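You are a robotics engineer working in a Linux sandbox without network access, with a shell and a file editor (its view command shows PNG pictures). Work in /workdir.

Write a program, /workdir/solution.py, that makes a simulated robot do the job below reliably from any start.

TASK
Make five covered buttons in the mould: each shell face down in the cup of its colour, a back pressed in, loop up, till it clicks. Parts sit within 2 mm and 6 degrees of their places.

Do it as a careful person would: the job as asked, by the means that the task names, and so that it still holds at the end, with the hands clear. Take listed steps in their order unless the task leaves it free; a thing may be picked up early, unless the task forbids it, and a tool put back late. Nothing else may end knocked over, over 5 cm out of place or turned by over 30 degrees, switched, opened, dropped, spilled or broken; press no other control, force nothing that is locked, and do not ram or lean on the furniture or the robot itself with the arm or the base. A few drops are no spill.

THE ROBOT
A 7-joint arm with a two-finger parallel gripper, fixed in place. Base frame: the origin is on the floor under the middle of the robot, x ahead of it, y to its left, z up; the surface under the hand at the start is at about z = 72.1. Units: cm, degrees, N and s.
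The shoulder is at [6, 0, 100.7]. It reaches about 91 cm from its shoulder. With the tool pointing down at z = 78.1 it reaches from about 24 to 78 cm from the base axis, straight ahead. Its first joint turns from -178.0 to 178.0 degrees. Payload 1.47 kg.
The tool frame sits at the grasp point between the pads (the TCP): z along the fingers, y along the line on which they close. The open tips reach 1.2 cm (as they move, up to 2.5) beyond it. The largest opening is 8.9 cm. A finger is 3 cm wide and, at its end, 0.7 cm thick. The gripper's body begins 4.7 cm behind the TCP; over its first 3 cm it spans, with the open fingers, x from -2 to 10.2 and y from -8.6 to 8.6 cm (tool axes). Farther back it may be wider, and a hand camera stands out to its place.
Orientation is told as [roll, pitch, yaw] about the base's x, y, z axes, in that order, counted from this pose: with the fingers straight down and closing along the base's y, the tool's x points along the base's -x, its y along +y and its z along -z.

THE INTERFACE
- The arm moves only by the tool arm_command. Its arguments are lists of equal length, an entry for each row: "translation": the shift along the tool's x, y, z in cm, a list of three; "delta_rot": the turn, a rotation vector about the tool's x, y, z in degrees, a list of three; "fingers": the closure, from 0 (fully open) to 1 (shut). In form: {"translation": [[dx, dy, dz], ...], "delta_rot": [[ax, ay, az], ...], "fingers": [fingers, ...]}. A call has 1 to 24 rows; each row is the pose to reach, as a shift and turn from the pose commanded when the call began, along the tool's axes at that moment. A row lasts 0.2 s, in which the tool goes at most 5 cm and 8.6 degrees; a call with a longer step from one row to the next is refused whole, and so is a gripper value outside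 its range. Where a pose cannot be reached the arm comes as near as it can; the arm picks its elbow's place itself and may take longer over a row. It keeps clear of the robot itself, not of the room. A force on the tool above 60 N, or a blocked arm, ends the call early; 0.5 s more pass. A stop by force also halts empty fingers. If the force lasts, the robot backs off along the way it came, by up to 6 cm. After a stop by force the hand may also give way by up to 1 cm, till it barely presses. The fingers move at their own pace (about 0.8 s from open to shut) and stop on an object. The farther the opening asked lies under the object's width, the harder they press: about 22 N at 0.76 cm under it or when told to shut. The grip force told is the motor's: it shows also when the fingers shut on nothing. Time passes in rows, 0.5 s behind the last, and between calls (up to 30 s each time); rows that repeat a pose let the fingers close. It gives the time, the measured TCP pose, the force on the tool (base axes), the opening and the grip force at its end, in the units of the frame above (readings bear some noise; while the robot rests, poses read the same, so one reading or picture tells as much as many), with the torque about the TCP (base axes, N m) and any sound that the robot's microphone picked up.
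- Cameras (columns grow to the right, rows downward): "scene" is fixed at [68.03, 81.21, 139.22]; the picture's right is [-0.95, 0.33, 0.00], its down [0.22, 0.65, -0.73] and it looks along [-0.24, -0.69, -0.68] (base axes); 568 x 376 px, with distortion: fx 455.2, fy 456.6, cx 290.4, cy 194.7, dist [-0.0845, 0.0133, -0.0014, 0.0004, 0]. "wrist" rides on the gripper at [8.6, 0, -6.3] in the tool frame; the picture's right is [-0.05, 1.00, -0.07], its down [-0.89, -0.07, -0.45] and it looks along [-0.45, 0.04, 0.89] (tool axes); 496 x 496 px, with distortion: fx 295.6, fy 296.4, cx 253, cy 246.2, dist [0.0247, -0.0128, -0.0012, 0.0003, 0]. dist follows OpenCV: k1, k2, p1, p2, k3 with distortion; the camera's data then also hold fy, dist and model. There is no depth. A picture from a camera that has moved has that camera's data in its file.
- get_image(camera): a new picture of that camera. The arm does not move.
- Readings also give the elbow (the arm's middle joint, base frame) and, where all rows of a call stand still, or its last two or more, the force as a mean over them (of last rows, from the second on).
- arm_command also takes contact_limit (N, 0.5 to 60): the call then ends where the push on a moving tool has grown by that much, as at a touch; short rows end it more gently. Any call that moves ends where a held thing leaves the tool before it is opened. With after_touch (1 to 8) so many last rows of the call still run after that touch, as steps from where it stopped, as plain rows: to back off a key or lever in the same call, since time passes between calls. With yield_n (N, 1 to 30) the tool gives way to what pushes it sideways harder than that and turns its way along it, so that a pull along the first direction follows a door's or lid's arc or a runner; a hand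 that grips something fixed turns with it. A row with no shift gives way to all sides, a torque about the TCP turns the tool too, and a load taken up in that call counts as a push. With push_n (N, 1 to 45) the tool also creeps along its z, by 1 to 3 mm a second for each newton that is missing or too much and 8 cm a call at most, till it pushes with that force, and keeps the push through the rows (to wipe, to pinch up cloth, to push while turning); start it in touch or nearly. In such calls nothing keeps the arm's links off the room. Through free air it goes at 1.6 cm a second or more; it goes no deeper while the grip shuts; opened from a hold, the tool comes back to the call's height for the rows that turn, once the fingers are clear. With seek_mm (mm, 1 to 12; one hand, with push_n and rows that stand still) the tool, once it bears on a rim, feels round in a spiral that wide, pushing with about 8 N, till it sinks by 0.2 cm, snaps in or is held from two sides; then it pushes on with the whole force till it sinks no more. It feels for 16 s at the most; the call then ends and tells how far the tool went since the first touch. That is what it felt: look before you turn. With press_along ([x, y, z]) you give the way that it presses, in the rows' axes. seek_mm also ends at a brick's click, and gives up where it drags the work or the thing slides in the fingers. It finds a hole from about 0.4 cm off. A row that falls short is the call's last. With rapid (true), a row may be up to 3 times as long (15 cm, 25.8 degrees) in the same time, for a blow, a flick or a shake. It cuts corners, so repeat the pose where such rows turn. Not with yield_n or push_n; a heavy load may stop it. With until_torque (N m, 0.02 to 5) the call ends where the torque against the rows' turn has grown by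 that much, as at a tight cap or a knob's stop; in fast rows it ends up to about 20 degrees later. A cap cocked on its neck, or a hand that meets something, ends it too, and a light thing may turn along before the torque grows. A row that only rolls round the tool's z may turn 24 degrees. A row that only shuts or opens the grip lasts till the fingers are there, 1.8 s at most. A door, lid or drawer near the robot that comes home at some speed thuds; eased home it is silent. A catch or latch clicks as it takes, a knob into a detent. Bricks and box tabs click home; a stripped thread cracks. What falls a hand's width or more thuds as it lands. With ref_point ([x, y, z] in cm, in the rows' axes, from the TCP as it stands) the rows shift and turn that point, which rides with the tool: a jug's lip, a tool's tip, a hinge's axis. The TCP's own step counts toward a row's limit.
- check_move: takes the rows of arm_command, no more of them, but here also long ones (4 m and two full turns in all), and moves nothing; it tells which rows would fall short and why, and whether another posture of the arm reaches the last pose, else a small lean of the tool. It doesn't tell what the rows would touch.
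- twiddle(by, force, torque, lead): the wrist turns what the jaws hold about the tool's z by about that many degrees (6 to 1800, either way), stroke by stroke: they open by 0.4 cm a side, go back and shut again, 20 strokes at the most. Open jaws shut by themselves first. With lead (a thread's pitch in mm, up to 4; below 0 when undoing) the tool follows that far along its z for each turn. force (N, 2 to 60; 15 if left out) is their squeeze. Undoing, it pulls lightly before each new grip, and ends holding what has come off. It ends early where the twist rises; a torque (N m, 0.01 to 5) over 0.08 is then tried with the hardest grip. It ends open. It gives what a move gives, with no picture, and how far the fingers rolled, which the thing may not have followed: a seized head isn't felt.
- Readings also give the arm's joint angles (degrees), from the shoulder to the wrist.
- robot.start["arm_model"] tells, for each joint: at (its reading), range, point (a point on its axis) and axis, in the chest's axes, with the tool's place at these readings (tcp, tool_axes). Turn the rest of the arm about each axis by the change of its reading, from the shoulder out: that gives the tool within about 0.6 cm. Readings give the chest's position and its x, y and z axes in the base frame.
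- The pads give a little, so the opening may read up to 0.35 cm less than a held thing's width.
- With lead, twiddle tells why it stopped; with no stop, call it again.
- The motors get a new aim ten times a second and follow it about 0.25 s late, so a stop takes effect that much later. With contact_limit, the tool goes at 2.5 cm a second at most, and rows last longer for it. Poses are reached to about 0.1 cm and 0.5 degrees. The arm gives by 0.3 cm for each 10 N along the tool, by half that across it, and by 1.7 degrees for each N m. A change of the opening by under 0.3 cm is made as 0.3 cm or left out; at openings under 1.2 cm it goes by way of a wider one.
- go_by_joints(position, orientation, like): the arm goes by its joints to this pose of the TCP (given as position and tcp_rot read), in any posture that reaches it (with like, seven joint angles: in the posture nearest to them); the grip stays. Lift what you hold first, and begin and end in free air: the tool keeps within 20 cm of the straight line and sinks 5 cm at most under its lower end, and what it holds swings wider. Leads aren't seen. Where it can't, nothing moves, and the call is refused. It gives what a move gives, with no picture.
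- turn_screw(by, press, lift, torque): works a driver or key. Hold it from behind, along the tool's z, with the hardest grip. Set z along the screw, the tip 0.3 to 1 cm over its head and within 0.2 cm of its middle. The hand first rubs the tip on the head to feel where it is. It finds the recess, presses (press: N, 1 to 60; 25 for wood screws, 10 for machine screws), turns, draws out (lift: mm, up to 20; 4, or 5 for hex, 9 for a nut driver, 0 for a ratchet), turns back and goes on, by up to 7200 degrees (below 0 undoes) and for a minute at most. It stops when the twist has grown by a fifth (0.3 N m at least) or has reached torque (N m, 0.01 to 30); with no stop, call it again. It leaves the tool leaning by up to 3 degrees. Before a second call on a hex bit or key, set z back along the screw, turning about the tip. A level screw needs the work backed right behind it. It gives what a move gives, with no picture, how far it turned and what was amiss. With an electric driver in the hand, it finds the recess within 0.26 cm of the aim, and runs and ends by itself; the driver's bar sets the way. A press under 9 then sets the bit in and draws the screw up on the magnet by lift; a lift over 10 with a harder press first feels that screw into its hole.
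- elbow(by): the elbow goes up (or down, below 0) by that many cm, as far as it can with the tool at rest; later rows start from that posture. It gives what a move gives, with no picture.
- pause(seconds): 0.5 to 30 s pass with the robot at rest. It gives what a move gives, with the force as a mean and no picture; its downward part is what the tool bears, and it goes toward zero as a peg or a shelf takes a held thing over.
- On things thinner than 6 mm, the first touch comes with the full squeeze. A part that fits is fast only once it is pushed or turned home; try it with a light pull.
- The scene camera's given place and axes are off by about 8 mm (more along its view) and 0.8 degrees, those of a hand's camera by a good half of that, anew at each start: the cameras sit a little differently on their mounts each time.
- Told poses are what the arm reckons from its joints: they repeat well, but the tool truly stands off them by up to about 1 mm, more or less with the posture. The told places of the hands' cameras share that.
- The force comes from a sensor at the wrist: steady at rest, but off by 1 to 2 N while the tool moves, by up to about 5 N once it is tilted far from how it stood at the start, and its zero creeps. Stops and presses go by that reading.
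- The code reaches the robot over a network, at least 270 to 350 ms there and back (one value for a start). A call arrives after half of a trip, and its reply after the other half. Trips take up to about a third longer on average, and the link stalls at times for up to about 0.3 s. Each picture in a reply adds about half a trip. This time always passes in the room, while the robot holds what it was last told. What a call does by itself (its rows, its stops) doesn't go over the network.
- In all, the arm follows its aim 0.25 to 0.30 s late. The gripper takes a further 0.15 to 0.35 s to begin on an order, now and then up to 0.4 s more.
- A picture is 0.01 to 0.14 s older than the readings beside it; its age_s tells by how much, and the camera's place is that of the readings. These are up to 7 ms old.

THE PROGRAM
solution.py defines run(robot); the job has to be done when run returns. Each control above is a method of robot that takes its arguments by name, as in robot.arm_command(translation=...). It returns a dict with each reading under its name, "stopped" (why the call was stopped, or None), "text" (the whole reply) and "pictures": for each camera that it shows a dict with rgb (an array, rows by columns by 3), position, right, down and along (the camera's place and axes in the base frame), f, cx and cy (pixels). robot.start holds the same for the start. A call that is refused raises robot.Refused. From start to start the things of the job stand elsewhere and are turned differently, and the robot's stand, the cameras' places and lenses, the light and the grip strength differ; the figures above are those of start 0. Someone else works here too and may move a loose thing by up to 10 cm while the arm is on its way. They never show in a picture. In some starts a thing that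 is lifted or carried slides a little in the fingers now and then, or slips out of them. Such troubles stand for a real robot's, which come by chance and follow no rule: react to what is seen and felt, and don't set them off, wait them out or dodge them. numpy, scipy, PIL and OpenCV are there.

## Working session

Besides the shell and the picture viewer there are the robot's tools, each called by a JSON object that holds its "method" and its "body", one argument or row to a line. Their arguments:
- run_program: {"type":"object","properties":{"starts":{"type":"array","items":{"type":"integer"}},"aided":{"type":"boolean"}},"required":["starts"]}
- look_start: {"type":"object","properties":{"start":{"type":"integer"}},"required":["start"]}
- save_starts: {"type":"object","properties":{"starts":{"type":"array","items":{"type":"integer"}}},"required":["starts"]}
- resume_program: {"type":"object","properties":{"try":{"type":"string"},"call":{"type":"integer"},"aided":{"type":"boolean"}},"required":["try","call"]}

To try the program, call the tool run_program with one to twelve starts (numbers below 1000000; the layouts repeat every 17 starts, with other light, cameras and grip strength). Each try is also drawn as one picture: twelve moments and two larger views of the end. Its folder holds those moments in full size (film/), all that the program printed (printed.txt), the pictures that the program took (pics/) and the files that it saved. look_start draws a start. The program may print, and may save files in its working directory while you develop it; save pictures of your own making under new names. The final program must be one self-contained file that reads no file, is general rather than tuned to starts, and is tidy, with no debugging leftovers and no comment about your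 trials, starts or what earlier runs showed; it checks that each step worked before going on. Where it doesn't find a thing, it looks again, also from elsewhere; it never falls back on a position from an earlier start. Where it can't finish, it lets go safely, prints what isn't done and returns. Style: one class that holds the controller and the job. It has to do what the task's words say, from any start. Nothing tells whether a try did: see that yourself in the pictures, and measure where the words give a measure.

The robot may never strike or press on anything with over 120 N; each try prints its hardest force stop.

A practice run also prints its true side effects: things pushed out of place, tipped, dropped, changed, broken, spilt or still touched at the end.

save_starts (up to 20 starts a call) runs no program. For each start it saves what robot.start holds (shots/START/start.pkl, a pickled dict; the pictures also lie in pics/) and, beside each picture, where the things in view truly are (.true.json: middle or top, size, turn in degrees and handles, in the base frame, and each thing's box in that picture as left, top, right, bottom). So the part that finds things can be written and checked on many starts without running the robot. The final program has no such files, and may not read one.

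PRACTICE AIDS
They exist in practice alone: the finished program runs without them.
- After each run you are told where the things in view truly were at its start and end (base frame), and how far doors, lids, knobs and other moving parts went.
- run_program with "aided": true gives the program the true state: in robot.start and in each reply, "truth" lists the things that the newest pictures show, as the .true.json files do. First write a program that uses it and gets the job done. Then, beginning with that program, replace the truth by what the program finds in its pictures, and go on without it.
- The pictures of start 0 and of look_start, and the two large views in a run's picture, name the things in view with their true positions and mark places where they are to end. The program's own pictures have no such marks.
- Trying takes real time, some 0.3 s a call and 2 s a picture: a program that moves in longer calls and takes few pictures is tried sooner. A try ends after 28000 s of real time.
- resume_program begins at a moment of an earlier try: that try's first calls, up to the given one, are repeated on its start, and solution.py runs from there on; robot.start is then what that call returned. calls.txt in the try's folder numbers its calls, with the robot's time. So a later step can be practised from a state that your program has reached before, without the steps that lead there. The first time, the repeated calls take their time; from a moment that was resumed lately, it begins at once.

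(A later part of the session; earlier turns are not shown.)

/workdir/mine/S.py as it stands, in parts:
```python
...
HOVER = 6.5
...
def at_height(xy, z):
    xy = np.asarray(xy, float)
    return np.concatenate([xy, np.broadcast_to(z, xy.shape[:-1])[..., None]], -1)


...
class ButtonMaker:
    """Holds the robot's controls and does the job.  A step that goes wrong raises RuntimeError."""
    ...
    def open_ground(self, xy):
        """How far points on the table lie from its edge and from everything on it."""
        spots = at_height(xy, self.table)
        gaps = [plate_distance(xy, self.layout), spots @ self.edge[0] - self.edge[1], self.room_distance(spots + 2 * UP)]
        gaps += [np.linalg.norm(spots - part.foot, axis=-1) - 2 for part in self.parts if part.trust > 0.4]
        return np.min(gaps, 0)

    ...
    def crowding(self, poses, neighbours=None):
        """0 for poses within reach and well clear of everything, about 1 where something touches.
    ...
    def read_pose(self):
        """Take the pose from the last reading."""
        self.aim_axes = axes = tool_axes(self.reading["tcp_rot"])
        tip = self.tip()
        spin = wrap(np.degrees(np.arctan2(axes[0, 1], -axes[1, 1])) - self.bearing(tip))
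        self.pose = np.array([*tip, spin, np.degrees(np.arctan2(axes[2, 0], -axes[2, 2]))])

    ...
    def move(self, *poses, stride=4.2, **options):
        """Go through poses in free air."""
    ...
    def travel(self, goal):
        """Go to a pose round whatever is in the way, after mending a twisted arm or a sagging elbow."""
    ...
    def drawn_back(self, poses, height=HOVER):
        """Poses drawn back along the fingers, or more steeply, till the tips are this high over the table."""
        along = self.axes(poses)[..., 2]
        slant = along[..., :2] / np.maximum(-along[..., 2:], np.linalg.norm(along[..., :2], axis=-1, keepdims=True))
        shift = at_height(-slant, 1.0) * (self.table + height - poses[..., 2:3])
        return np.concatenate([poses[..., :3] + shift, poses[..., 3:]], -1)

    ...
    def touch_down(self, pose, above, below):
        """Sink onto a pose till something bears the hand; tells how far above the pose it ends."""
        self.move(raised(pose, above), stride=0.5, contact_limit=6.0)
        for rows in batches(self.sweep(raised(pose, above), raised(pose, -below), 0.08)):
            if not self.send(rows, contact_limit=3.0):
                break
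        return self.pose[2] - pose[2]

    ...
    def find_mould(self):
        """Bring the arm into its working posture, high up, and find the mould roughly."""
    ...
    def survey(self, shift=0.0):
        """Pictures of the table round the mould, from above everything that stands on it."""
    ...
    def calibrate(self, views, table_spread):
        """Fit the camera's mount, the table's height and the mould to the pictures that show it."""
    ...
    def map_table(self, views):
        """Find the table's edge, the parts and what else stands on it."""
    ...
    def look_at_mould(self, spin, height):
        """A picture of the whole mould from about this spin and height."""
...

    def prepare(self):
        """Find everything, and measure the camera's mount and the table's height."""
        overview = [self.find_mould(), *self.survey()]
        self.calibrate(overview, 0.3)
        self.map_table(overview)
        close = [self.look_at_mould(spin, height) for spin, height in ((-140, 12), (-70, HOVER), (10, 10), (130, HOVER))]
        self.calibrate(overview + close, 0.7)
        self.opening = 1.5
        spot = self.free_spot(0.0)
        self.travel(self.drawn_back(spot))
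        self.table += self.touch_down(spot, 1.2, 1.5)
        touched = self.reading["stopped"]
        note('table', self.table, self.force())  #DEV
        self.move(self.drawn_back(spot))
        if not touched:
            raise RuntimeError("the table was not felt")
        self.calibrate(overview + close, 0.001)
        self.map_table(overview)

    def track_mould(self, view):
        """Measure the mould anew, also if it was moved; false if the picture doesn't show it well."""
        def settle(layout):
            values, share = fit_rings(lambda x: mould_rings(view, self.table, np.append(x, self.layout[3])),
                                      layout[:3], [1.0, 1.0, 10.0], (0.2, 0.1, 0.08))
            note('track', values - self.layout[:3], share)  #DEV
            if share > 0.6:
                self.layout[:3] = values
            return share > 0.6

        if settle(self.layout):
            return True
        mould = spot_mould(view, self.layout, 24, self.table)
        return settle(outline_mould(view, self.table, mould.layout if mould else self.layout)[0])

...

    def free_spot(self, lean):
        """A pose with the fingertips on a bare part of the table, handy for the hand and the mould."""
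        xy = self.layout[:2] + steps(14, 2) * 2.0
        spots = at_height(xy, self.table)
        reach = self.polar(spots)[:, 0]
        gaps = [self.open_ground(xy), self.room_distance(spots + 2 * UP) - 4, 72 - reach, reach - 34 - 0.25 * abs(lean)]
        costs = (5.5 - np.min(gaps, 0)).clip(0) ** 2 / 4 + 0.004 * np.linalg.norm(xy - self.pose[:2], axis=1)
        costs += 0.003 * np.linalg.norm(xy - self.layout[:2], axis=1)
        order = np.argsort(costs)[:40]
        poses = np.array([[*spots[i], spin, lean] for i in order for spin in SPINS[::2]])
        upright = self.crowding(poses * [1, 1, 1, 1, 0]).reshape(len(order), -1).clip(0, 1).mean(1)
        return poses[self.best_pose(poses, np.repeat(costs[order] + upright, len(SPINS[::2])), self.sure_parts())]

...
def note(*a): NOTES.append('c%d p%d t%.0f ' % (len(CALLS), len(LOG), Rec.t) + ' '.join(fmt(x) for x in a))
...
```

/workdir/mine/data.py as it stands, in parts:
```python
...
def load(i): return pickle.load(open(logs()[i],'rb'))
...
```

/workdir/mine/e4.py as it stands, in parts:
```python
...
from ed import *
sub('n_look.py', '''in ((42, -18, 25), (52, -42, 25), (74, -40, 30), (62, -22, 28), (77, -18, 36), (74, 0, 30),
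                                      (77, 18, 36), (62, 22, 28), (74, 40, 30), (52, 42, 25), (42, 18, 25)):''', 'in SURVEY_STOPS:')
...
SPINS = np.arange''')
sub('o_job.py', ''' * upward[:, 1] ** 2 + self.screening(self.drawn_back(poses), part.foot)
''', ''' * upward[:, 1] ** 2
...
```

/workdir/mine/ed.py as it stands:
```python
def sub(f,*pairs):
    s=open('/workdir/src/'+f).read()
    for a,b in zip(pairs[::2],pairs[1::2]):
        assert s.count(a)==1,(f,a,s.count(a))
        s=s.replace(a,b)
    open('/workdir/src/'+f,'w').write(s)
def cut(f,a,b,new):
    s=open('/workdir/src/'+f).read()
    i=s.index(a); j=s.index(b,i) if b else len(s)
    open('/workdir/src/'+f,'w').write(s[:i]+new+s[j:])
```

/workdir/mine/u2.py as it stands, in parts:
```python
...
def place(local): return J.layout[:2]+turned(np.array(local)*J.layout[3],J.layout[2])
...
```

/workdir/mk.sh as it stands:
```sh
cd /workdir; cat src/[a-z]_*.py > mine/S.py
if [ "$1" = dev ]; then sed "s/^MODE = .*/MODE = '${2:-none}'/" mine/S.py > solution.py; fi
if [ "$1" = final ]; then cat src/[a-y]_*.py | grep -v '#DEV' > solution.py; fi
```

```bash
cd /workdir && python3 - <<'EOF'
import pickle,numpy as np
d=pickle.load(open('runs/039_start146/log.pkl','rb'))
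last={}
for c,r,o in d['log']:
    for t in o.get('truth',[]):
        if 'shell' in t['name']:
            if t['name'] not in last or np.linalg.norm(np.subtract(last[t['name']][1],t['centre']))>.25: print(c,t['name'],t['centre'],t['foot_top_z'],'before',last.get(t['name']))
            last[t['name']]=(c,t['centre'])
EOF
sed -n 906,994p mine/final_v3.py
```

```text
4 red button shell [65.4, 21.9, 71.8] [71.3, 72.4] before None
4 green button shell [27.0, 49.3, 71.8] [71.3, 72.4] before None
4 blue button shell [28.8, 29.3, 71.8] [71.3, 72.4] before None
4 yellow button shell [13.2, 45.2, 71.8] [71.3, 72.4] before None
4 pink button shell [71.1, 31.9, 71.8] [71.3, 72.4] before None
4 grey button shell [23.9, 36.3, 71.8] [71.3, 72.4] before None
71 blue button shell [31.1, 37.4, 71.8] [71.3, 72.4] before (34, [28.8, 29.3, 71.8])
    def find_mould(self):
        """Bring the arm into its working posture, high up, and find the mould roughly."""
        mould = spot_mould(make_view(self.robot.start["pictures"]["scene"]), self.shoulder, 90, self.table)
        first = self.bearing(mould.layout) if mould else 0.0
        self.take_posture(first)
        for bearing in (first, 0, 25, 50, 75, 100, -25, -50, -75):
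            self.move(self.cartesian(np.array([52.0, bearing, self.table + SURVEY_HEIGHT, 0.0, 22.0])))
            view = self.look()
            mould = spot_mould(view, self.pose, 35, self.table)
            if mould:
                self.layout, share = outline_mould(view, self.table, mould.layout)
                if share > 0.4 and mould.cost < 0.3:
                    self.colours = mould.colours
                    return view
        raise RuntimeError("the mould was not found")

    def survey(self, shift=0.0):
        """Pictures of the table round the mould, from above everything that stands on it."""
        middle, views = self.bearing(self.layout) + shift, []
        if self.room:
            self.take_posture(middle)
        for distance, aside, lean in SURVEY_STOPS:
            self.move(self.cartesian(np.array([distance, middle + aside, self.table + SURVEY_HEIGHT, 0.0, lean])))
            views.append(self.look())
        return views

    def calibrate(self, views, table_spread):
        """Fit the camera's mount, the table's height and the mould to the pictures that show it."""
        used = []
        for view in views:
            mould = spot_mould(view, self.layout, 22, self.table)
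            layout, share = outline_mould(view, self.table, mould.layout if mould and mould.cost < 0.3 else self.layout)
            if share > 0.5:
                used.append((view, layout))
        if not used:
            raise RuntimeError("the mould went out of sight")
        latest = used[-1][1]
        used = [(view, layout) for view, layout in used if np.abs(cup_places(layout) - cup_places(latest)).max() < 3.0]
        first = [circle for view, layout in used for circle in mould_rings(view, self.table, layout)]

        def rings_at(x):
            for view in views:
                remount(view, x[:6])
            return [circle for view, _ in used for circle in mould_rings(view, x[6], x[7:])]

        values, _ = fit_rings(rings_at, [*np.zeros(6), self.table, *latest],
                              [0.4, 0.4, 0.7, 0.5, 0.5, 0.5, table_spread, 3, 3, 20, 0.3], (0.1, 0.1, 0.05), first)
        self.mount, self.table, self.layout = values[:6], values[6], values[7:]
        self.cast = colour_cast([view for view, _ in used], self.table, self.layout)
        for view in views:
            remount(view, self.mount)
            mask_hand(view, 0.4)
            view.cast = self.cast

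    def take_stock(self, views):
        """List the parts in survey pictures."""
        self.parts = []
        for view in views:
            self.note_parts(view, self.layout, 42)
        self.parts = [part for part in self.parts if part.foot @ self.edge[0] > self.edge[1]]

    def map_table(self, views):
        """Find the table's edge, the parts and what else stands on it."""
        middle = at_height(self.layout[:2], self.table)
        self.edge = table_edge(views, middle, self.bearing(middle), at_height(cup_places(self.layout), self.table))
        self.wood = wood_tint(views, middle)
        self.take_stock(views)
        sure = [part for part in self.parts if part.trust > 0.6]
        self.room = map_room(views, self.table, self.layout, sure, self.edge, self.wood)

    def note_parts(self, view, centre, half):
        """Bring the list of loose parts up to date round a place; gives those seen there."""
        def worth(part):
            return part.trust ** 2 / part.grain

        seen = [part for part in find_parts(view, centre, half, self.table, self.layout[3])
                if plate_distance(part.foot[:2], self.layout) > 0.5 and self.polar(part.foot)[0] < 92]
        for old in self.parts:
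            if (np.abs(old.foot[:2] - centre[:2]).max() < half - 2 and grain(view, old.foot) < 0.1
                    and mask_at(view.open, project(view, old.foot + 1.5 * spokes(6))).all()):
                old.trust *= 0.55
        for part in seen:
            twins = [old for old in self.parts if np.linalg.norm(old.foot - part.foot) < 2.0]
            if all(worth(part) > worth(old) for old in twins):
                self.forget(part.foot)
                self.parts.append(part)
        return seen

    def forget(self, place):
```

```bash
cd /workdir && for s in 143 145 147; do echo == $s; grep -B5 -E "TROUBLE the (part did|fingers)" runs/039_start$s/notes.txt | cut -c1-200; done; python3 - <<'EOF'
import pickle,glob,numpy as np
rise=[]
for f in sorted(glob.glob('runs/039*/log.pkl')):
    d=pickle.load(open(f,'rb')); C=d['calls']
    for i,(n,k,o) in enumerate(C[:-2]):
        if 'snap' in str(o.get('heard')):
            a,b=C[i+1][2],C[i+2][2]
            rise.append((a['position'][2]-o['position'][2],np.hypot(*np.subtract(a['position'],o['position'])[:2]),o['wrist_force'][2],a['wrist_force'][2],np.hypot(*a['wrist_force'][:2]),b['wrist_force'][2],b['gripper_width']))
    last={}
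    for c,r,o in d['log']:
        for t in o.get('truth',[]):
            if 'shell' in t['name'] or 'mould' in t['name'] or 'roller' in t['name']:
                if t['name'] in last and np.linalg.norm(np.subtract(last[t['name']][1],t['centre']))>2 and abs(last[t['name']][1][2]-t['centre'][2])<.1: print(f[5:17],c,t['name'],t['centre'],'before',last.get(t['name']))
                last[t['name']]=(c,t['centre'])
np.set_printoptions(suppress=True)
rise=np.array(rise); print(len(rise)); print(np.percentile(rise,[0,5,25,50,75,95,100],axis=0).round(2))
EOF
```

```text
== 143
c136 p35 t294 plan loop [24.46 44.35 72.73 -5.40 0.00] shift 0.00 0.00 lift 0.00 hold 0.93 True 0.00 [0.00 0.00 -1.00]
c140 p35 t302 grip 0.52 0.41 [-0.05 -0.02 0.82] 26.50
c141 p35 t303 best [34.99 55.25 75.33 150.00 0.00] 2.63
c144 p36 t311 track [0.00 -0.02 0.02] 0.95
c146 p36 t316 back rest 0.48
c146 p36 t316 TROUBLE the part did not come to rest on its seat stopped in row 11: the force on the tool changed by as much as was asked; the commanded pose now lies on the row's line, as far along as
--
c259 p52 t551 plan loop [41.82 36.47 72.73 -57.52 0.00] shift 0.00 0.00 lift 0.00 hold 0.93 True 0.00 [0.00 0.00 -1.00]
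c262 p52 t558 grip 0.52 0.41 [0.05 -0.04 0.85] 26.90
c263 p52 t560 best [36.23 48.36 75.36 -57.57 0.00] 0.00
c265 p53 t563 track [0.01 -0.01 0.03] 0.95
c267 p53 t568 back rest 0.44
c267 p53 t568 TROUBLE the part did not come to rest on its seat stopped in row 11: the force on the tool changed by as much as was asked; the commanded pose now lies on the row's line, as far along as
== 145
c79 p25 t166 plan rim [37.10 32.20 71.59 129.00 0.00] shift 0.00 0.00 lift 0.00 hold 0.47 True 0.03 [0.00 0.00 -1.00]
c81 p26 t170 seen [37.10 32.20 71.01] [[shell small yellow [37.08 32.20] 1.00 0.09] [back large None [43.48 23.52] 0.48 0.14]]
c81 p26 t170 best [37.08 32.20 71.59 128.98 0.00] 0.03
c81 p26 t170 plan rim [37.08 32.20 71.59 128.98 0.00] shift 0.00 0.00 lift 0.00 hold 0.47 True 0.03 [0.00 0.00 -1.00]
c84 p26 t178 grip 1.92 2.84 [0.02 0.01 0.61] 0.00
c85 p26 t180 TROUBLE the fingers missed the part None
== 147
c94 p28 t193 plan rim [48.28 38.83 72.15 27.45 0.00] shift 0.00 0.00 lift 0.00 hold 0.46 True 0.04 [0.00 0.00 -1.00]
c96 p29 t196 seen [48.28 38.83 71.58] [[shell small pink [48.29 38.86] 1.00 0.07]]
c96 p29 t196 best [48.29 38.86 72.15 27.43 0.00] 0.04
c96 p29 t196 plan rim [48.29 38.86 72.15 27.43 0.00] shift 0.00 0.00 lift 0.00 hold 0.46 True 0.04 [0.00 0.00 -1.00]
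c99 p29 t203 grip 1.85 2.77 [0.00 0.12 0.52] 0.10
c100 p29 t204 TROUBLE the fingers missed the part None
039_start136 94 yellow button shell [69.8, 2.6, 72.7] before (82, [80.0, -2.7, 72.7])
039_start137 81 blue button shell [39.1, 46.8, 72.6] before (69, [45.4, 59.3, 72.6])
039_start137 122 pink button shell [38.8, 46.8, 72.6] before (109, [39.6, 59.7, 72.6])
039_start139 84 blue button shell [64.4, 23.2, 72.6] before (71, [77.5, 27.9, 72.6])
039_start139 110 yellow button shell [24.6, 57.4, 72.6] before (97, [46.8, 67.5, 72.6])
039_start141 82 blue button shell [38.7, 36.0, 73.5] before (70, [37.8, 50.0, 73.5])
039_start142 41 green button shell [43.0, 17.4, 73.3] before (34, [40.8, 12.4, 73.3])
039_start143 69 green button shell [32.2, 40.4, 72.5] before (57, [57.8, 52.1, 72.5])
039_start143 120 pink button shell [22.3, 52.4, 72.5] before (108, [27.9, 77.9, 72.5])
039_start145 88 yellow button shell [36.7, 41.5, 71.5] before (81, [37.2, 32.2, 71.5])
039_start145 116 pink button shell [33.4, 56.1, 71.5] before (104, [33.2, 64.5, 71.5])
039_start146 71 blue button shell [31.1, 37.4, 71.8] before (34, [28.8, 29.3, 71.8])
039_start147 103 pink button shell [55.9, 43.8, 72.1] before (96, [48.2, 38.8, 72.1])
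55
[[-0.01  0.   -0.2  -0.5   0.2  -0.4   1.56]
 [ 0.    0.01  4.19 -0.2   0.22 -0.4   1.58]
 [ 0.01  0.01  9.7   0.2   0.55 -0.2   1.6 ]
 [ 0.02  0.02 14.9   0.5   0.9   0.    1.6 ]
 [ 0.03  0.03 20.2   1.15  1.3   0.35  1.6 ]
 [ 0.04  0.05 25.3   2.8   2.51  2.55  1.61]
 [ 0.05  0.06 26.3   3.2   3.01  3.4   1.61]]
```

```bash
cd /workdir && grep -n "def prepare" -A 20 src/n_look.py && python3 - <<'EOF'
import sys; sys.path.insert(0,'mine')
from ed import *
cut('n_look.py','    def prepare(self):','    def track_mould(self','''    def feel_table(self):
        """The height on which two touches agree; a single one may have met a thing that was put there."""
        self.opening, touches = 1.5, []
        for _ in range(4):
            spot = self.free_spot(0.0, touches)
            self.travel(self.drawn_back(spot))
            height = self.table + self.touch_down(spot, 1.2, 1.5)
            touched = self.reading["stopped"]
            note('table', height, spot, touched)  #DEV
            self.move(self.drawn_back(spot))
            if touched:
                for earlier in touches:
                    if abs(height - earlier[2]) < 0.25:
                        return (height + earlier[2]) / 2
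                touches.append(at_height(spot[:2], height))
        raise RuntimeError("the table was not felt")

    def prepare(self):
        """Find everything, and measure the camera's mount and the table's height."""
        overview = [self.find_mould(), *self.survey()]
        self.calibrate(overview, 0.3)
        self.map_table(overview)
        close = [self.look_at_mould(spin, height) for spin, height in ((-140, 12), (-70, HOVER), (10, 10), (130, HOVER))]
        self.calibrate(overview + close, 0.7)
        self.table = self.feel_table()
        self.calibrate(overview + close, 0.001)
        self.map_table(overview)

''')
sub('o_job.py','''    def free_spot(self, lean):
        """A pose with the fingertips on a bare part of the table, handy for the hand and the mould."""
''','''    def free_spot(self, lean, used=()):
        """A pose with the fingertips on a bare, unused part of the table, handy for the hand and the mould."""
''','''        costs = (5.5 - np.min(gaps, 0)).clip(0) ** 2 / 4''','''        gaps += [np.linalg.norm(xy - place[:2], axis=1) - 2.5 for place in used]
        costs = (5.5 - np.min(gaps, 0)).clip(0) ** 2 / 4''')
EOF
sh mk.sh; cat > mine/t27.py <<'EOF'
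import sys,pickle,glob,numpy as np; sys.path.insert(0,'mine')
import S
from types import SimpleNamespace as N
np.set_printoptions(suppress=True,precision=1,linewidth=200)
for f in sorted(glob.glob('runs/039*/log.pkl')+glob.glob('runs/02[78]*/log.pkl')+glob.glob('runs/032*/log.pkl')):
    d=pickle.load(open(f,'rb')); J=S.ButtonMaker.__new__(S.ButtonMaker); vars(J).update(d['state'])
    J.held=None; J.seated=set(); J.clicked=set(); J.opening=1.5
    P={}
    for c,r,o in d['log'][:12]:
        for t in o.get('truth',[]):
            if 'shell' in t['name'] or 'back' in t['name']: P[tuple(t['centre'][:2])]=t['name']
    J.parts=[N(foot=np.array([*xy,J.table]),trust=1.0,kind='shell' if 'shell' in n else 'back',size='large') for xy,n in P.items()]
    J.reading=d['log'][15][1]; J.read_pose(); used=[]; out=[]
    for i in range(4):
        s=J.free_spot(0.0,used); J.pose=J.drawn_back(s)
        out.append('%s g%.1f c%.2f d%.0f'%(s[:2],J.open_ground(s[None,:2])[0],J.crowding(s),min([99]+[np.linalg.norm(s[:2]-u[:2]) for u in used]))); used.append(s)
    print(f[5:17],' | '.join(out))
EOF
python3 mine/t27.py
```

```text
119:    def prepare(self):
120-        """Find everything, and measure the camera's mount and the table's height."""
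121-        overview = [self.find_mould(), *self.survey()]
122-        self.calibrate(overview, 0.3)
123-        self.map_table(overview)
124-        close = [self.look_at_mould(spin, height) for spin, height in ((-140, 12), (-70, HOVER), (10, 10), (130, HOVER))]
125-        self.calibrate(overview + close, 0.7)
126-        self.opening = 1.5
127-        spot = self.free_spot(0.0)
128-        self.travel(self.drawn_back(spot))
129-        self.table += self.touch_down(spot, 1.2, 1.5)
130-        touched = self.reading["stopped"]
131-        note('table', self.table, self.force())  #DEV
132-        self.move(self.drawn_back(spot))
133-        if not touched:
134-            raise RuntimeError("the table was not felt")
135-        self.calibrate(overview + close, 0.001)
136-        self.map_table(overview)
137-
138-    def track_mould(self, view):
139-        """Measure the mould anew, also if it was moved; false if the picture doesn't show it well."""
027_start102 [51.7 34.4] g6.7 c0.00 d99 | [41.7 22.4] g5.2 c0.00 d16 | [31.7 38.4] g5.6 c0.00 d19 | [31.7 46.4] g10.9 c0.00 d8
027_start106 [50. 20.] g5.6 c0.00 d99 | [56. 10.] g5.2 c0.00 d12 | [64.  6.] g7.2 c0.00 d9 | [24. 46.] g5.8 c0.00 d37
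027_start107 [64.7 20. ] g6.2 c0.00 d99 | [62.7  4. ] g5.6 c0.00 d16 | [60.7 -4. ] g8.0 c0.00 d8 | [46.7  8. ] g5.4 c0.00 d16
027_start111 [35.5 40. ] g5.7 c0.00 d99 | [33.5 56. ] g5.9 c0.00 d16 | [25.5 60. ] g5.4 c0.00 d9 | [57.5 12. ] g6.0 c0.00 d36
028_start101 [27.4 45.9] g5.8 c0.00 d99 | [25.4 57.9] g5.3 c0.00 d12 | [53.4 23.9] g5.2 c0.00 d34 | [39.4 35.9] g4.7 c0.00 d16
028_start103 [62.9 32.8] g5.3 c0.00 d99 | [62.9 18.8] g6.2 c0.00 d14 | [56.9 12.8] g6.3 c0.00 d8 | [36.9 26.8] g5.4 c0.01 d24
028_start107 [64.7 20. ] g6.2 c0.00 d99 | [62.7  4. ] g5.5 c0.00 d16 | [60.7 -4. ] g7.5 c0.00 d8 | [40.7 22. ] g5.7 c0.00 d24
028_start110 [59.  28.3] g5.9 c0.00 d99 | [55.   6.3] g6.7 c0.00 d22 | [57.  -1.7] g5.6 c0.00 d8 | [65.  -1.7] g5.9 c0.00 d8
032_start107 [64.7 20. ] g6.2 c0.00 d99 | [62.7  4. ] g5.5 c0.00 d16 | [60.7 -4. ] g7.5 c0.00 d8 | [40.7 22. ] g5.7 c0.00 d24
032_start116 [39.4 23.9] g5.2 c0.01 d99 | [49.4 11.9] g5.9 c0.00 d16 | [13.4 51.9] g5.7 c0.00 d38 | [13.4 59.9] g6.7 c0.00 d8
032_start119 [49.4 36.2] g5.6 c0.00 d99 | [41.4 22.2] g5.4 c0.00 d16 | [31.4 38.2] g5.6 c0.00 d18 | [33.4 46.2] g9.4 c0.00 d8
032_start122 [50.4 32.8] g6.1 c0.00 d99 | [32.4 46.8] g5.3 c0.00 d23 | [26.4 58.8] g5.2 c0.00 d13 | [18.4 58.8] g6.5 c0.00 d8
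039_start136 [49.7 34.4] g5.4 c0.00 d99 | [41.7 22.4] g5.2 c0.00 d14 | [31.7 38.4] g5.6 c0.00 d18 | [31.7 46.4] g10.9 c0.00 d8
039_start137 [62.8 32.8] g5.3 c0.00 d99 | [62.8 18.8] g6.2 c0.00 d14 | [56.8 12.8] g6.4 c0.00 d8 | [36.8 26.8] g5.4 c0.01 d24
039_start138 [56.1 39.4] g5.5 c0.00 d99 | [52.1 31.4] g7.5 c0.00 d9 | [58.1 25.4] g6.4 c0.00 d8 | [66.1 23.4] g7.0 c0.00 d8
039_start139 [48.5 33.3] g5.5 c0.00 d99 | [32.5 45.3] g5.2 c0.00 d20 | [24.5 57.3] g5.2 c0.00 d14 | [62.5 21.3] g5.5 c0.00 d18
039_start140 [49.6 19.8] g5.3 c0.00 d99 | [57.6  9.8] g5.3 c0.00 d13 | [63.6  3.8] g5.9 c0.00 d8 | [61.6 23.8] g5.5 c0.00 d13
039_start141 [64.7 20. ] g6.2 c0.00 d99 | [62.7  4. ] g5.6 c0.00 d16 | [60.7 -4. ] g7.9 c0.00 d8 | [46.7  8. ] g5.4 c0.00 d16
039_start142 [40.1 21.1] g5.4 c0.01 d99 | [12.1 53.1] g5.6 c0.00 d43 | [ 8.1 61.1] g11.5 c0.00 d9 | [50.1 11.1] g5.3 c0.00 d14
039_start143 [32.3 40.4] g5.1 c0.00 d99 | [12.3 64.4] g5.7 c0.00 d31 | [20.3 62.4] g5.3 c0.00 d8 | [26.3 56.4] g5.3 c0.00 d8
039_start144 [59.1 28.2] g5.9 c0.00 d99 | [67.1 26.2] g10.3 c0.00 d8 | [57.1  6.2] g6.0 c0.00 d22 | [57.1 -1.8] g5.5 c0.00 d8
039_start145 [35.3 40. ] g5.9 c0.00 d99 | [33.3 56. ] g5.8 c0.00 d16 | [21.3 60. ] g5.4 c0.00 d13 | [61.3 38. ] g4.9 c0.00 d26
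039_start146 [40.4 20.3] g5.7 c0.01 d99 | [54.4 12.3] g6.5 c0.00 d16 | [58.4  4.3] g5.8 c0.00 d9 | [66.4  2.3] g7.3 c0.00 d8
039_start147 [42.5 25.7] g5.5 c0.00 d99 | [42.5 33.7] g5.6 c0.00 d8 | [40.5 41.7] g6.2 c0.00 d8 | [32.5 43.7] g5.4 c0.00 d8
```

```bash
cd /workdir && sh mk.sh dev; grep -n "^MODE" solution.py
```

```text
1556:MODE = 'none'
```

{"method": "run_program", "body": {
  "starts": [146,142,148,149,150,151,152,153,154,155,156,157],
  "aided": true
}}

```text
start 146: the program ran to its end; ended at 595 s after 278 calls; force stops 0; side effects: none; picture: runs/040_start146/film.png
truly, at the start (base frame, cm): red button shell middle [65.4, 21.9, 71.8], turned 179.0 degrees; green button shell middle [27.0, 49.3, 71.8], turned 167.0 degrees; blue button shell middle [28.8, 29.3, 71.8], turned 167.0 degrees; yellow button shell middle [13.2, 45.2, 71.8], turned 4.0 degrees; pink button shell middle [71.1, 31.9, 71.8], turned -121.0 degrees; large button back middle [59.4, 24.3, 72.1], turned -68.0 degrees; large button back middle [38.3, 45.6, 72.1], turned 123.0 degrees; large button back middle [45.7, 13.9, 72.1], turned -30.0 degrees; small button back middle [63.1, 29.7, 72.1], turned 72.0 degrees; small button back middle [62.7, 10.8, 72.1], turned -98.0 degrees; grey button shell middle [23.9, 36.3, 71.8], turned 166.0 degrees; lint roller middle [52.1, 44.8, 73.7], turned 117.0 degrees; button mould middle [46.2, 30.0, 72.5], turned -26.0 degrees
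truly, at the end (base frame, cm): red button shell middle [42.0, 35.1, 73.6], turned -162.0 degrees; green button shell middle [47.5, 32.5, 73.6], turned 137.0 degrees; blue button shell middle [52.7, 29.9, 73.6], turned 152.0 degrees; yellow button shell middle [42.3, 28.6, 73.6], turned -38.0 degrees; pink button shell middle [47.5, 26.1, 73.6], turned -123.0 degrees; large button back middle [47.5, 32.5, 74.5], turned -63.0 degrees; large button back middle [42.0, 35.1, 74.5], turned 111.0 degrees; large button back middle [52.7, 29.9, 74.5], turned -18.0 degrees; small button back middle [42.3, 28.6, 74.5], turned 82.0 degrees; small button back middle [47.5, 26.1, 74.5], turned 4.0 degrees; button mould middle [46.2, 30.0, 72.5], turned -26.0 degrees; lint roller middle [52.1, 44.8, 73.7], turned 117.0 degrees; grey button shell middle [23.9, 36.3, 71.8], turned 166.0 degrees; small green basket middle [80.6, 17.6, 74.3], turned 143.0 degrees
Trouble: the part did not come to rest on its seat
Trouble: the part slipped out of the fingers

start 142: the program ran to its end; ended at 447 s after 212 calls; force stops 0; side effects: none; picture: runs/040_start142/film.png
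truly, at the start (base frame, cm): red button shell middle [21.9, 47.0, 73.3], turned 127.0 degrees; green button shell middle [40.8, 12.4, 73.3], turned -112.0 degrees; blue button shell middle [30.3, 57.0, 73.3], turned 148.0 degrees; yellow button shell middle [50.4, 29.8, 73.3], turned 133.0 degrees; pink button shell middle [26.6, 25.1, 73.3], turned -10.0 degrees; large button back middle [21.5, 40.1, 73.6], turned 156.0 degrees; large button back middle [43.6, 7.8, 73.6], turned -135.0 degrees; large button back middle [19.6, 54.1, 73.6], turned -5.0 degrees; small button back middle [48.1, 18.6, 73.6], turned -84.0 degrees; small button back middle [39.8, 60.0, 73.6], turned -19.0 degrees; grey button shell middle [13.7, 44.4, 73.3], turned 161.0 degrees; button mould middle [36.2, 35.2, 74.0], turned -73.0 degrees; lint roller middle [46.1, 47.3, 75.2], turned 145.0 degrees
truly, at the end (base frame, cm): red button shell middle [37.1, 41.6, 75.1], turned 120.0 degrees; green button shell middle [38.9, 36.0, 75.1], turned -83.0 degrees; blue button shell middle [40.6, 30.3, 75.1], turned 123.0 degrees; yellow button shell middle [32.4, 37.1, 75.1], turned 158.0 degrees; pink button shell middle [34.2, 31.4, 75.1], turned -11.0 degrees; large button back middle [37.1, 41.6, 76.0], turned 129.0 degrees; large button back middle [40.6, 30.3, 76.0], turned -105.0 degrees; large button back middle [38.9, 36.0, 76.0], turned -35.0 degrees; small button back middle [32.4, 37.1, 76.0], turned -53.0 degrees; small button back middle [34.2, 31.4, 76.0], turned -32.0 degrees; button mould middle [36.2, 35.2, 74.0], turned -73.0 degrees; lint roller middle [46.1, 47.3, 75.2], turned 145.0 degrees; grey button shell middle [13.7, 44.4, 73.3], turned 161.0 degrees; small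 green basket middle [68.3, 21.8, 76.0], turned 111.0 degrees

start 148: the program ran to its end; ended at 575 s after 275 calls; force stops 0; side effects: none; picture: runs/040_start148/film.png
truly, at the start (base frame, cm): red button shell middle [24.0, 45.9, 72.9], turned 65.0 degrees; green button shell middle [22.0, 38.4, 72.9], turned 58.0 degrees; blue button shell middle [33.4, 52.2, 72.9], turned -95.0 degrees; yellow button shell middle [22.5, 67.8, 72.9], turned -51.0 degrees; pink button shell middle [71.7, 18.7, 72.9], turned -145.0 degrees; large button back middle [49.3, 17.3, 73.1], turned -30.0 degrees; large button back middle [61.9, 29.1, 73.1], turned -75.0 degrees; large button back middle [58.3, 21.9, 73.1], turned 123.0 degrees; small button back middle [32.3, 33.6, 73.1], turned 50.0 degrees; small button back middle [57.7, 44.7, 73.1], turned -14.0 degrees
truly, at the end (base frame, cm): red button shell middle [39.8, 45.2, 74.6], turned 47.0 degrees; green button shell middle [44.7, 42.5, 74.6], turned 43.0 degrees; blue button shell middle [49.6, 39.9, 74.6], turned -117.0 degrees; yellow button shell middle [39.8, 39.1, 74.6], turned -68.0 degrees; pink button shell middle [44.6, 36.5, 74.6], turned -112.0 degrees; large button back middle [44.7, 42.5, 75.4], turned -4.0 degrees; large button back middle [39.8, 45.2, 75.4], turned -57.0 degrees; large button back middle [49.6, 39.9, 75.4], turned 143.0 degrees; small button back middle [44.6, 36.5, 75.4], turned 44.0 degrees; small button back middle [39.8, 39.1, 75.4], turned -21.0 degrees; button mould middle [43.5, 40.3, 73.5], turned -28.0 degrees; lint roller middle [48.7, 57.6, 75.0], turned -171.0 degrees; grey button shell middle [16.9, 44.7, 72.9], turned -163.0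 degrees; small green basket middle [75.1, 34.5, 75.2], turned 146.0 degrees
Trouble: the fingers missed the part

start 149: the program ran to its end; ended at 608 s after 282 calls; force stops 0; side effects: none; picture: runs/040_start149/film.png
truly, at the start (base frame, cm): red button shell middle [61.8, 13.4, 71.7], turned 145.0 degrees; green button shell middle [48.9, 57.5, 71.7], turned 60.0 degrees; blue button shell middle [37.2, 51.4, 71.7], turned -34.0 degrees; yellow button shell middle [74.0, 21.0, 71.7], turned -82.0 degrees; pink button shell middle [63.8, 19.5, 71.7], turned -159.0 degrees; large button back middle [41.0, 39.2, 71.9], turned 42.0 degrees; large button back middle [44.5, 43.4, 71.9], turned -78.0 degrees; large button back middle [43.4, 19.9, 71.9], turned -83.0 degrees; small button back middle [54.6, 54.0, 71.9], turned -113.0 degrees; small button back middle [68.6, 12.0, 71.9], turned 57.0 degrees; button mould middle [50.8, 27.8, 72.4], turned -47.0 degrees; lint roller middle [62.7, 42.1, 73.5], turned 145.0 degrees; grey button shell middle [29.0, 40.2, 71.7], turned 85.0 degrees
truly, at the end (base frame, cm): red button shell middle [48.7, 34.1, 73.5], turned 170.0 degrees; green button shell middle [52.8, 29.6, 73.5], turned 102.0 degrees; blue button shell middle [56.9, 25.3, 73.5], turned -65.0 degrees; yellow button shell middle [46.5, 27.9, 73.5], turned -66.0 degrees; pink button shell middle [50.6, 23.5, 73.5], turned -149.0 degrees; large button back middle [52.8, 29.6, 74.4], turned 29.0 degrees; large button back middle [56.9, 25.3, 74.4], turned -104.0 degrees; large button back middle [48.7, 34.1, 74.4], turned -74.0 degrees; small button back middle [50.6, 23.5, 74.4], turned -128.0 degrees; small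 button back middle [46.5, 27.9, 74.4], turned 86.0 degrees; button mould middle [50.8, 27.8, 72.4], turned -47.0 degrees; lint roller middle [62.7, 42.1, 73.5], turned 145.0 degrees; grey button shell middle [29.0, 40.2, 71.7], turned 85.0 degrees; small green basket middle [85.4, 7.7, 74.3], turned 157.0 degrees
Trouble: the part slipped out of the fingers
Trouble: the part did not come to rest on its seat

start 150: the program ran to its end; ended at 465 s after 223 calls; force stops 0; side effects: none; picture: runs/040_start150/film.png
truly, at the start (base frame, cm): red button shell middle [50.0, 65.2, 73.0], turned -119.0 degrees; green button shell middle [30.8, 52.6, 73.0], turned 109.0 degrees; blue button shell middle [20.5, 54.9, 73.0], turned -142.0 degrees; yellow button shell middle [32.1, 67.7, 73.0], turned -46.0 degrees; pink button shell middle [43.4, 17.9, 73.0], turned 80.0 degrees; large button back middle [56.4, 40.0, 73.2], turned -139.0 degrees; large button back middle [49.9, 25.3, 73.2], turned -116.0 degrees; large button back middle [34.1, 29.4, 73.2], turned -98.0 degrees; small button back middle [27.5, 43.3, 73.2], turned 50.0 degrees; small button back middle [59.1, 8.6, 73.2], turned 71.0 degrees; grey button shell middle [20.0, 47.5, 73.0], turned 95.0 degrees; button mould middle [41.6, 38.2, 73.7], turned -28.0 degrees; lint roller middle [46.4, 54.8, 83.3], turned 178.0 degrees
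truly, at the end (base frame, cm): red button shell middle [37.7, 43.4, 74.7], turned -125.0 degrees; green button shell middle [42.8, 40.7, 74.7], turned 91.0 degrees; blue button shell middle [48.1, 37.8, 74.7], turned -175.0 degrees; yellow button shell middle [37.5, 36.9, 74.7], turned -60.0 degrees; pink button shell middle [42.7, 34.2, 74.7], turned 97.0 degrees; large button back middle [42.8, 40.7, 75.6], turned -137.0 degrees; large button back middle [48.1, 37.8, 75.6], turned -105.0 degrees; large button back middle [37.7, 43.4, 75.6], turned -89.0 degrees; small button back middle [37.5, 36.9, 75.6], turned 39.0 degrees; small button back middle [42.7, 34.2, 75.6], turned 106.0 degrees; button mould middle [41.6, 38.2, 73.7], turned -28.0 degrees; lint roller middle [46.4, 54.8, 83.3], turned 178.0 degrees; grey button shell middle [20.0, 47.5, 73.0], turned 95.0 degrees; small green basket middle [72.9, 26.5, 75.6], turned 169.0 degrees

start 151: the program ran to its end; ended at 477 s after 221 calls; force stops 0; side effects: none; picture: runs/040_start151/film.png
truly, at the start (base frame, cm): red button shell middle [61.7, 21.5, 72.4], turned -34.0 degrees; green button shell middle [35.5, 34.1, 72.4], turned -46.0 degrees; blue button shell middle [38.1, 39.7, 72.4], turned 163.0 degrees; yellow button shell middle [66.5, 16.8, 72.4], turned 152.0 degrees; pink button shell middle [44.7, 15.7, 72.4], turned -28.0 degrees; large button back middle [64.2, 26.7, 72.7], turned 73.0 degrees; large button back middle [40.7, 20.4, 72.7], turned -33.0 degrees; large button back middle [33.9, 26.3, 72.7], turned -42.0 degrees; small button back middle [28.6, 51.8, 72.7], turned -92.0 degrees; small button back middle [35.9, 46.1, 72.7], turned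 -177.0 degrees; grey button shell middle [24.9, 37.6, 72.4], turned 87.0 degrees; lint roller middle [48.3, 45.8, 74.5], turned 141.0 degrees; button mould middle [50.1, 30.9, 73.1], turned -26.0 degrees
truly, at the end (base frame, cm): red button shell middle [45.9, 36.2, 74.2], turned 6.0 degrees; green button shell middle [51.4, 33.5, 74.2], turned 10.0 degrees; blue button shell middle [56.9, 30.8, 74.2], turned 144.0 degrees; yellow button shell middle [46.0, 29.4, 74.2], turned 173.0 degrees; pink button shell middle [51.5, 26.7, 74.2], turned -20.0 degrees; large button back middle [56.9, 30.8, 75.2], turned 80.0 degrees; large button back middle [45.9, 36.2, 75.2], turned -108.0 degrees; large button back middle [51.4, 33.5, 75.2], turned -113.0 degrees; small button back middle [51.5, 26.7, 75.2], turned -120.0 degrees; small button back middle [46.0, 29.4, 75.2], turned 126.0 degrees; button mould middle [50.1, 30.9, 73.1], turned -26.0 degrees; lint roller middle [48.3, 45.8, 74.5], turned 141.0 degrees; grey button shell middle [24.9, 37.6, 72.4], turned 87.0 degrees; small green basket middle [86.7, 14.3, 74.8], turned 92.0 degrees

start 152: the program ran to its end; ended at 444 s after 214 calls; force stops 0; side effects: none; picture: runs/040_start152/film.png
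truly, at the start (base frame, cm): red button shell middle [31.4, 53.7, 73.3], turned -126.0 degrees; green button shell middle [62.8, 50.9, 73.3], turned 163.0 degrees; blue button shell middle [60.7, 34.5, 73.3], turned -153.0 degrees; yellow button shell middle [32.3, 39.9, 73.3], turned 107.0 degrees; pink button shell middle [45.3, 32.8, 73.3], turned 27.0 degrees; large button back middle [41.9, 27.8, 73.6], turned 13.0 degrees; large button back middle [51.7, 32.2, 73.6], turned -12.0 degrees; large button back middle [18.2, 56.7, 73.6], turned 40.0 degrees; small button back middle [62.0, 24.0, 73.6], turned -66.0 degrees; small button back middle [38.4, 57.3, 73.6], turned -86.0 degrees; button mould middle [45.5, 45.8, 74.0], turned -36.0 degrees; grey button shell middle [20.9, 51.2, 73.3], turned 96.0 degrees; lint roller middle [40.9, 66.0, 84.0], turned 157.0 degrees
truly, at the end (base frame, cm): red button shell middle [42.2, 51.6, 75.1], turned -134.0 degrees; green button shell middle [47.1, 48.1, 75.1], turned 142.0 degrees; blue button shell middle [52.0, 44.6, 75.1], turned -145.0 degrees; yellow button shell middle [41.3, 45.2, 75.1], turned 104.0 degrees; pink button shell middle [46.1, 41.6, 75.1], turned 32.0 degrees; large button back middle [47.1, 48.1, 76.0], turned 24.0 degrees; large button back middle [42.2, 51.6, 76.0], turned 8.0 degrees; large button back middle [52.0, 44.6, 76.0], turned 8.0 degrees; small button back middle [46.1, 41.6, 76.0], turned -43.0 degrees; small button back middle [41.3, 45.2, 76.0], turned -68.0 degrees; button mould middle [45.5, 45.8, 74.0], turned -36.0 degrees; lint roller middle [40.9, 66.0, 84.0], turned 157.0 degrees; grey button shell middle [20.9, 51.2, 73.3], turned 96.0 degrees; small green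 basket middle [79.6, 35.9, 76.0], turned 100.0 degrees

start 153: the program ran to its end; ended at 611 s after 285 calls; force stops 0; side effects: none; picture: runs/040_start153/film.png
truly, at the start (base frame, cm): red button shell middle [59.7, 2.5, 72.7], turned -14.0 degrees; green button shell middle [51.5, 8.7, 72.7], turned -134.0 degrees; blue button shell middle [46.9, 16.5, 72.7], turned 132.0 degrees; yellow button shell middle [80.0, -2.8, 72.7], turned -27.0 degrees; pink button shell middle [42.5, 39.3, 72.7], turned 126.0 degrees; large button back middle [51.2, 48.0, 72.9], turned -22.0 degrees; large button back middle [43.2, 30.9, 72.9], turned 33.0 degrees; large button back middle [63.0, -5.7, 72.9], turned 10.0 degrees; small button back middle [66.8, 9.8, 72.9], turned 168.0 degrees; small button back middle [79.4, 21.8, 72.9], turned 168.0 degrees; button mould middle [59.8, 20.6, 73.3], turned -48.0 degrees
truly, at the end (base frame, cm): red button shell middle [57.9, 26.7, 74.4], turned 98.0 degrees; green button shell middle [61.8, 22.4, 74.4], turned 99.0 degrees; blue button shell middle [65.7, 17.9, 74.4], turned 127.0 degrees; yellow button shell middle [55.6, 20.8, 74.4], turned -12.0 degrees; pink button shell middle [59.6, 16.3, 74.4], turned 98.0 degrees; large button back middle [61.8, 22.4, 75.3], turned -49.0 degrees; large button back middle [57.9, 26.7, 75.3], turned -2.0 degrees; large button back middle [65.7, 17.9, 75.3], turned 33.0 degrees; small button back middle [55.6, 20.8, 75.3], turned -177.0 degrees; small button back middle [59.6, 16.3, 75.3], turned 29.0 degrees; button mould middle [59.8, 20.6, 73.3], turned -48.0 degrees; lint roller middle [68.3, 35.5, 74.6], turned 87.0 degrees; grey button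 shell middle [37.0, 33.0, 72.7], turned 117.0 degrees; small green basket middle [92.9, 6.7, 74.9], turned 124.0 degrees
Trouble: the fingers missed the part
Trouble: the part slipped out of the fingers
Trouble: the part slipped out of the fingers
Trouble: the part slipped out of the fingers

start 154: the program ran to its end; ended at 571 s after 256 calls; force stops 0; side effects: none; picture: runs/040_start154/film.png
truly, at the start (base frame, cm): red button shell middle [47.6, 10.7, 72.6], turned 171.0 degrees; green button shell middle [56.5, 1.2, 72.6], turned 81.0 degrees; blue button shell middle [45.4, 59.3, 72.6], turned -119.0 degrees; yellow button shell middle [41.3, 18.1, 72.6], turned 121.0 degrees; pink button shell middle [39.6, 59.7, 72.6], turned -16.0 degrees; large button back middle [67.7, 8.4, 72.8], turned -155.0 degrees; large button back middle [36.7, 35.9, 72.8], turned 70.0 degrees; large button back middle [52.0, 5.9, 72.8], turned 21.0 degrees; small button back middle [69.1, 26.6, 72.8], turned 84.0 degrees; small button back middle [44.7, 41.5, 72.8], turned -137.0 degrees; button mould middle [50.9, 28.9, 73.3], turned -46.0 degrees
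truly, at the end (base frame, cm): red button shell middle [48.7, 35.2, 74.4], turned -163.0 degrees; green button shell middle [52.9, 30.9, 74.4], turned 112.0 degrees; blue button shell middle [57.1, 26.5, 74.4], turned -146.0 degrees; yellow button shell middle [46.6, 29.0, 74.4], turned 131.0 degrees; pink button shell middle [50.8, 24.6, 74.4], turned 180.0 degrees; large button back middle [57.1, 26.5, 75.3], turned -92.0 degrees; large button back middle [48.7, 35.2, 75.3], turned 54.0 degrees; large button back middle [52.9, 30.9, 75.3], turned 46.0 degrees; small button back middle [46.6, 29.0, 75.3], turned 96.0 degrees; small button back middle [50.8, 24.6, 75.3], turned 177.0 degrees; button mould middle [50.9, 28.9, 73.3], turned -46.0 degrees; lint roller middle [56.4, 51.2, 82.7], turned 104.0 degrees; grey button shell middle [30.0, 42.5, 72.6], turned 171.0 degrees; small green basket middle [82.6, 5.1, 74.8], turned 121.0 degrees
Trouble: the fingers missed the part

start 155: the program ran to its end; ended at 540 s after 272 calls; force stops 0; side effects: none; picture: runs/040_start155/film.png
truly, at the start (base frame, cm): red button shell middle [30.4, 62.1, 72.9], turned -172.0 degrees; green button shell middle [33.3, 39.5, 72.9], turned -120.0 degrees; blue button shell middle [42.9, 34.0, 72.9], turned 101.0 degrees; yellow button shell middle [10.8, 54.7, 72.9], turned -172.0 degrees; pink button shell middle [24.8, 63.5, 72.9], turned 115.0 degrees; large button back middle [63.3, 31.9, 73.2], turned 66.0 degrees; large button back middle [65.7, 50.9, 73.2], turned 147.0 degrees; large button back middle [36.1, 76.1, 73.2], turned -72.0 degrees; small button back middle [59.8, 46.5, 73.2], turned -62.0 degrees; small button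 back middle [26.6, 43.2, 73.2], turned -64.0 degrees; grey button shell middle [21.3, 51.6, 72.9], turned 90.0 degrees; button mould middle [44.1, 47.5, 73.6], turned -27.0 degrees
truly, at the end (base frame, cm): red button shell middle [40.2, 52.4, 74.6], turned 180.0 degrees; green button shell middle [45.3, 49.8, 74.6], turned -99.0 degrees; blue button shell middle [50.4, 47.3, 74.6], turned 104.0 degrees; yellow button shell middle [40.2, 46.1, 74.6], turned 152.0 degrees; pink button shell middle [45.4, 43.6, 74.6], turned 90.0 degrees; large button back middle [40.2, 52.4, 75.5], turned 93.0 degrees; large button back middle [50.4, 47.3, 75.5], turned 174.0 degrees; large button back middle [45.3, 49.8, 75.5], turned -176.0 degrees; small button back middle [40.2, 46.1, 75.5], turned -45.0 degrees; small button back middle [45.4, 43.6, 75.5], turned -83.0 degrees; button mould middle [44.1, 47.5, 73.6], turned -27.0 degrees; lint roller middle [48.4, 64.4, 74.9], turned 131.0 degrees; grey button shell middle [21.3, 51.6, 72.9], turned 90.0 degrees
Trouble: the fingers missed the part

start 156: the program ran to its end; ended at 545 s after 259 calls; force stops 0; side effects: none; picture: runs/040_start156/film.png
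truly, at the start (base frame, cm): red button shell middle [24.7, 44.9, 72.6], turned 37.0 degrees; green button shell middle [58.7, 36.6, 72.6], turned -178.0 degrees; blue button shell middle [77.5, 27.9, 72.6], turned 177.0 degrees; yellow button shell middle [46.8, 67.5, 72.6], turned -34.0 degrees; pink button shell middle [34.3, 33.3, 72.6], turned 105.0 degrees; large button back middle [72.5, 25.6, 72.8], turned 135.0 degrees; large button back middle [58.1, 27.4, 72.8], turned 31.0 degrees; large button back middle [61.1, 43.1, 72.8], turned -59.0 degrees; small button back middle [41.4, 30.9, 72.8], turned 157.0 degrees; small button back middle [31.8, 54.1, 72.8], turned -12.0 degrees
truly, at the end (base frame, cm): red button shell middle [40.9, 48.3, 74.3], turned 23.0 degrees; green button shell middle [46.6, 48.0, 74.3], turned -169.0 degrees; blue button shell middle [52.3, 47.6, 74.3], turned -147.0 degrees; yellow button shell middle [43.5, 42.6, 74.3], turned -52.0 degrees; pink button shell middle [49.2, 42.3, 74.3], turned 102.0 degrees; large button back middle [52.3, 47.6, 75.1], turned 126.0 degrees; large button back middle [46.6, 48.0, 75.1], turned 45.0 degrees; large button back middle [40.9, 48.3, 75.1], turned -43.0 degrees; small button back middle [43.5, 42.6, 75.1], turned 164.0 degrees; small button back middle [49.2, 42.3, 75.1], turned -34.0 degrees; button mould middle [46.5, 45.3, 73.2], turned -3.0 degrees; lint roller middle [45.3, 59.7, 82.4], turned 158.0 degrees; grey button shell middle [21.2, 50.8, 72.6], turned 133.0 degrees; small green basket middle [81.9, 41.5, 75.1], turned 173.0 degrees

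start 157: the program ran to its end; ended at 394 s after 187 calls; force stops 0; side effects: none; picture: runs/040_start157/film.png
truly, at the start (base frame, cm): red button shell middle [62.6, 15.1, 71.5], turned -77.0 degrees; green button shell middle [39.9, 42.4, 71.5], turned 171.0 degrees; blue button shell middle [32.0, 31.3, 71.5], turned -27.0 degrees; yellow button shell middle [75.2, 7.5, 71.5], turned 128.0 degrees; pink button shell middle [33.5, 54.3, 71.5], turned -11.0 degrees; large button back middle [41.7, 21.1, 71.8], turned 46.0 degrees; large button back middle [32.8, 46.4, 71.8], turned -138.0 degrees; large button back middle [67.4, 30.6, 71.8], turned -146.0 degrees; small button back middle [49.2, 12.5, 71.8], turned 149.0 degrees; small button back middle [31.0, 36.9, 71.8], turned 114.0 degrees; grey button shell middle [25.2, 38.3, 71.5], turned 154.0 degrees
truly, at the end (base frame, cm): red button shell middle [45.6, 36.5, 73.2], turned -50.0 degrees; green button shell middle [50.6, 34.3, 73.2], turned 157.0 degrees; blue button shell middle [55.9, 32.1, 73.2], turned -45.0 degrees; yellow button shell middle [46.0, 30.4, 73.2], turned 158.0 degrees; pink button shell middle [51.1, 28.3, 73.2], turned -45.0 degrees; large button back middle [45.6, 36.5, 74.1], turned 61.0 degrees; large button back middle [50.6, 34.3, 74.1], turned -160.0 degrees; large button back middle [55.9, 32.1, 74.1], turned -140.0 degrees; small button back middle [46.0, 30.4, 74.1], turned 168.0 degrees; small button back middle [51.1, 28.3, 74.1], turned 89.0 degrees; button mould middle [49.7, 31.9, 72.2], turned -23.0 degrees; lint roller middle [56.7, 49.1, 73.8], turned 143.0 degrees; grey button shell middle [25.2, 38.3, 71.5], turned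 154.0 degrees; small green basket middle [81.9, 21.5, 73.9], turned 170.0 degrees
```

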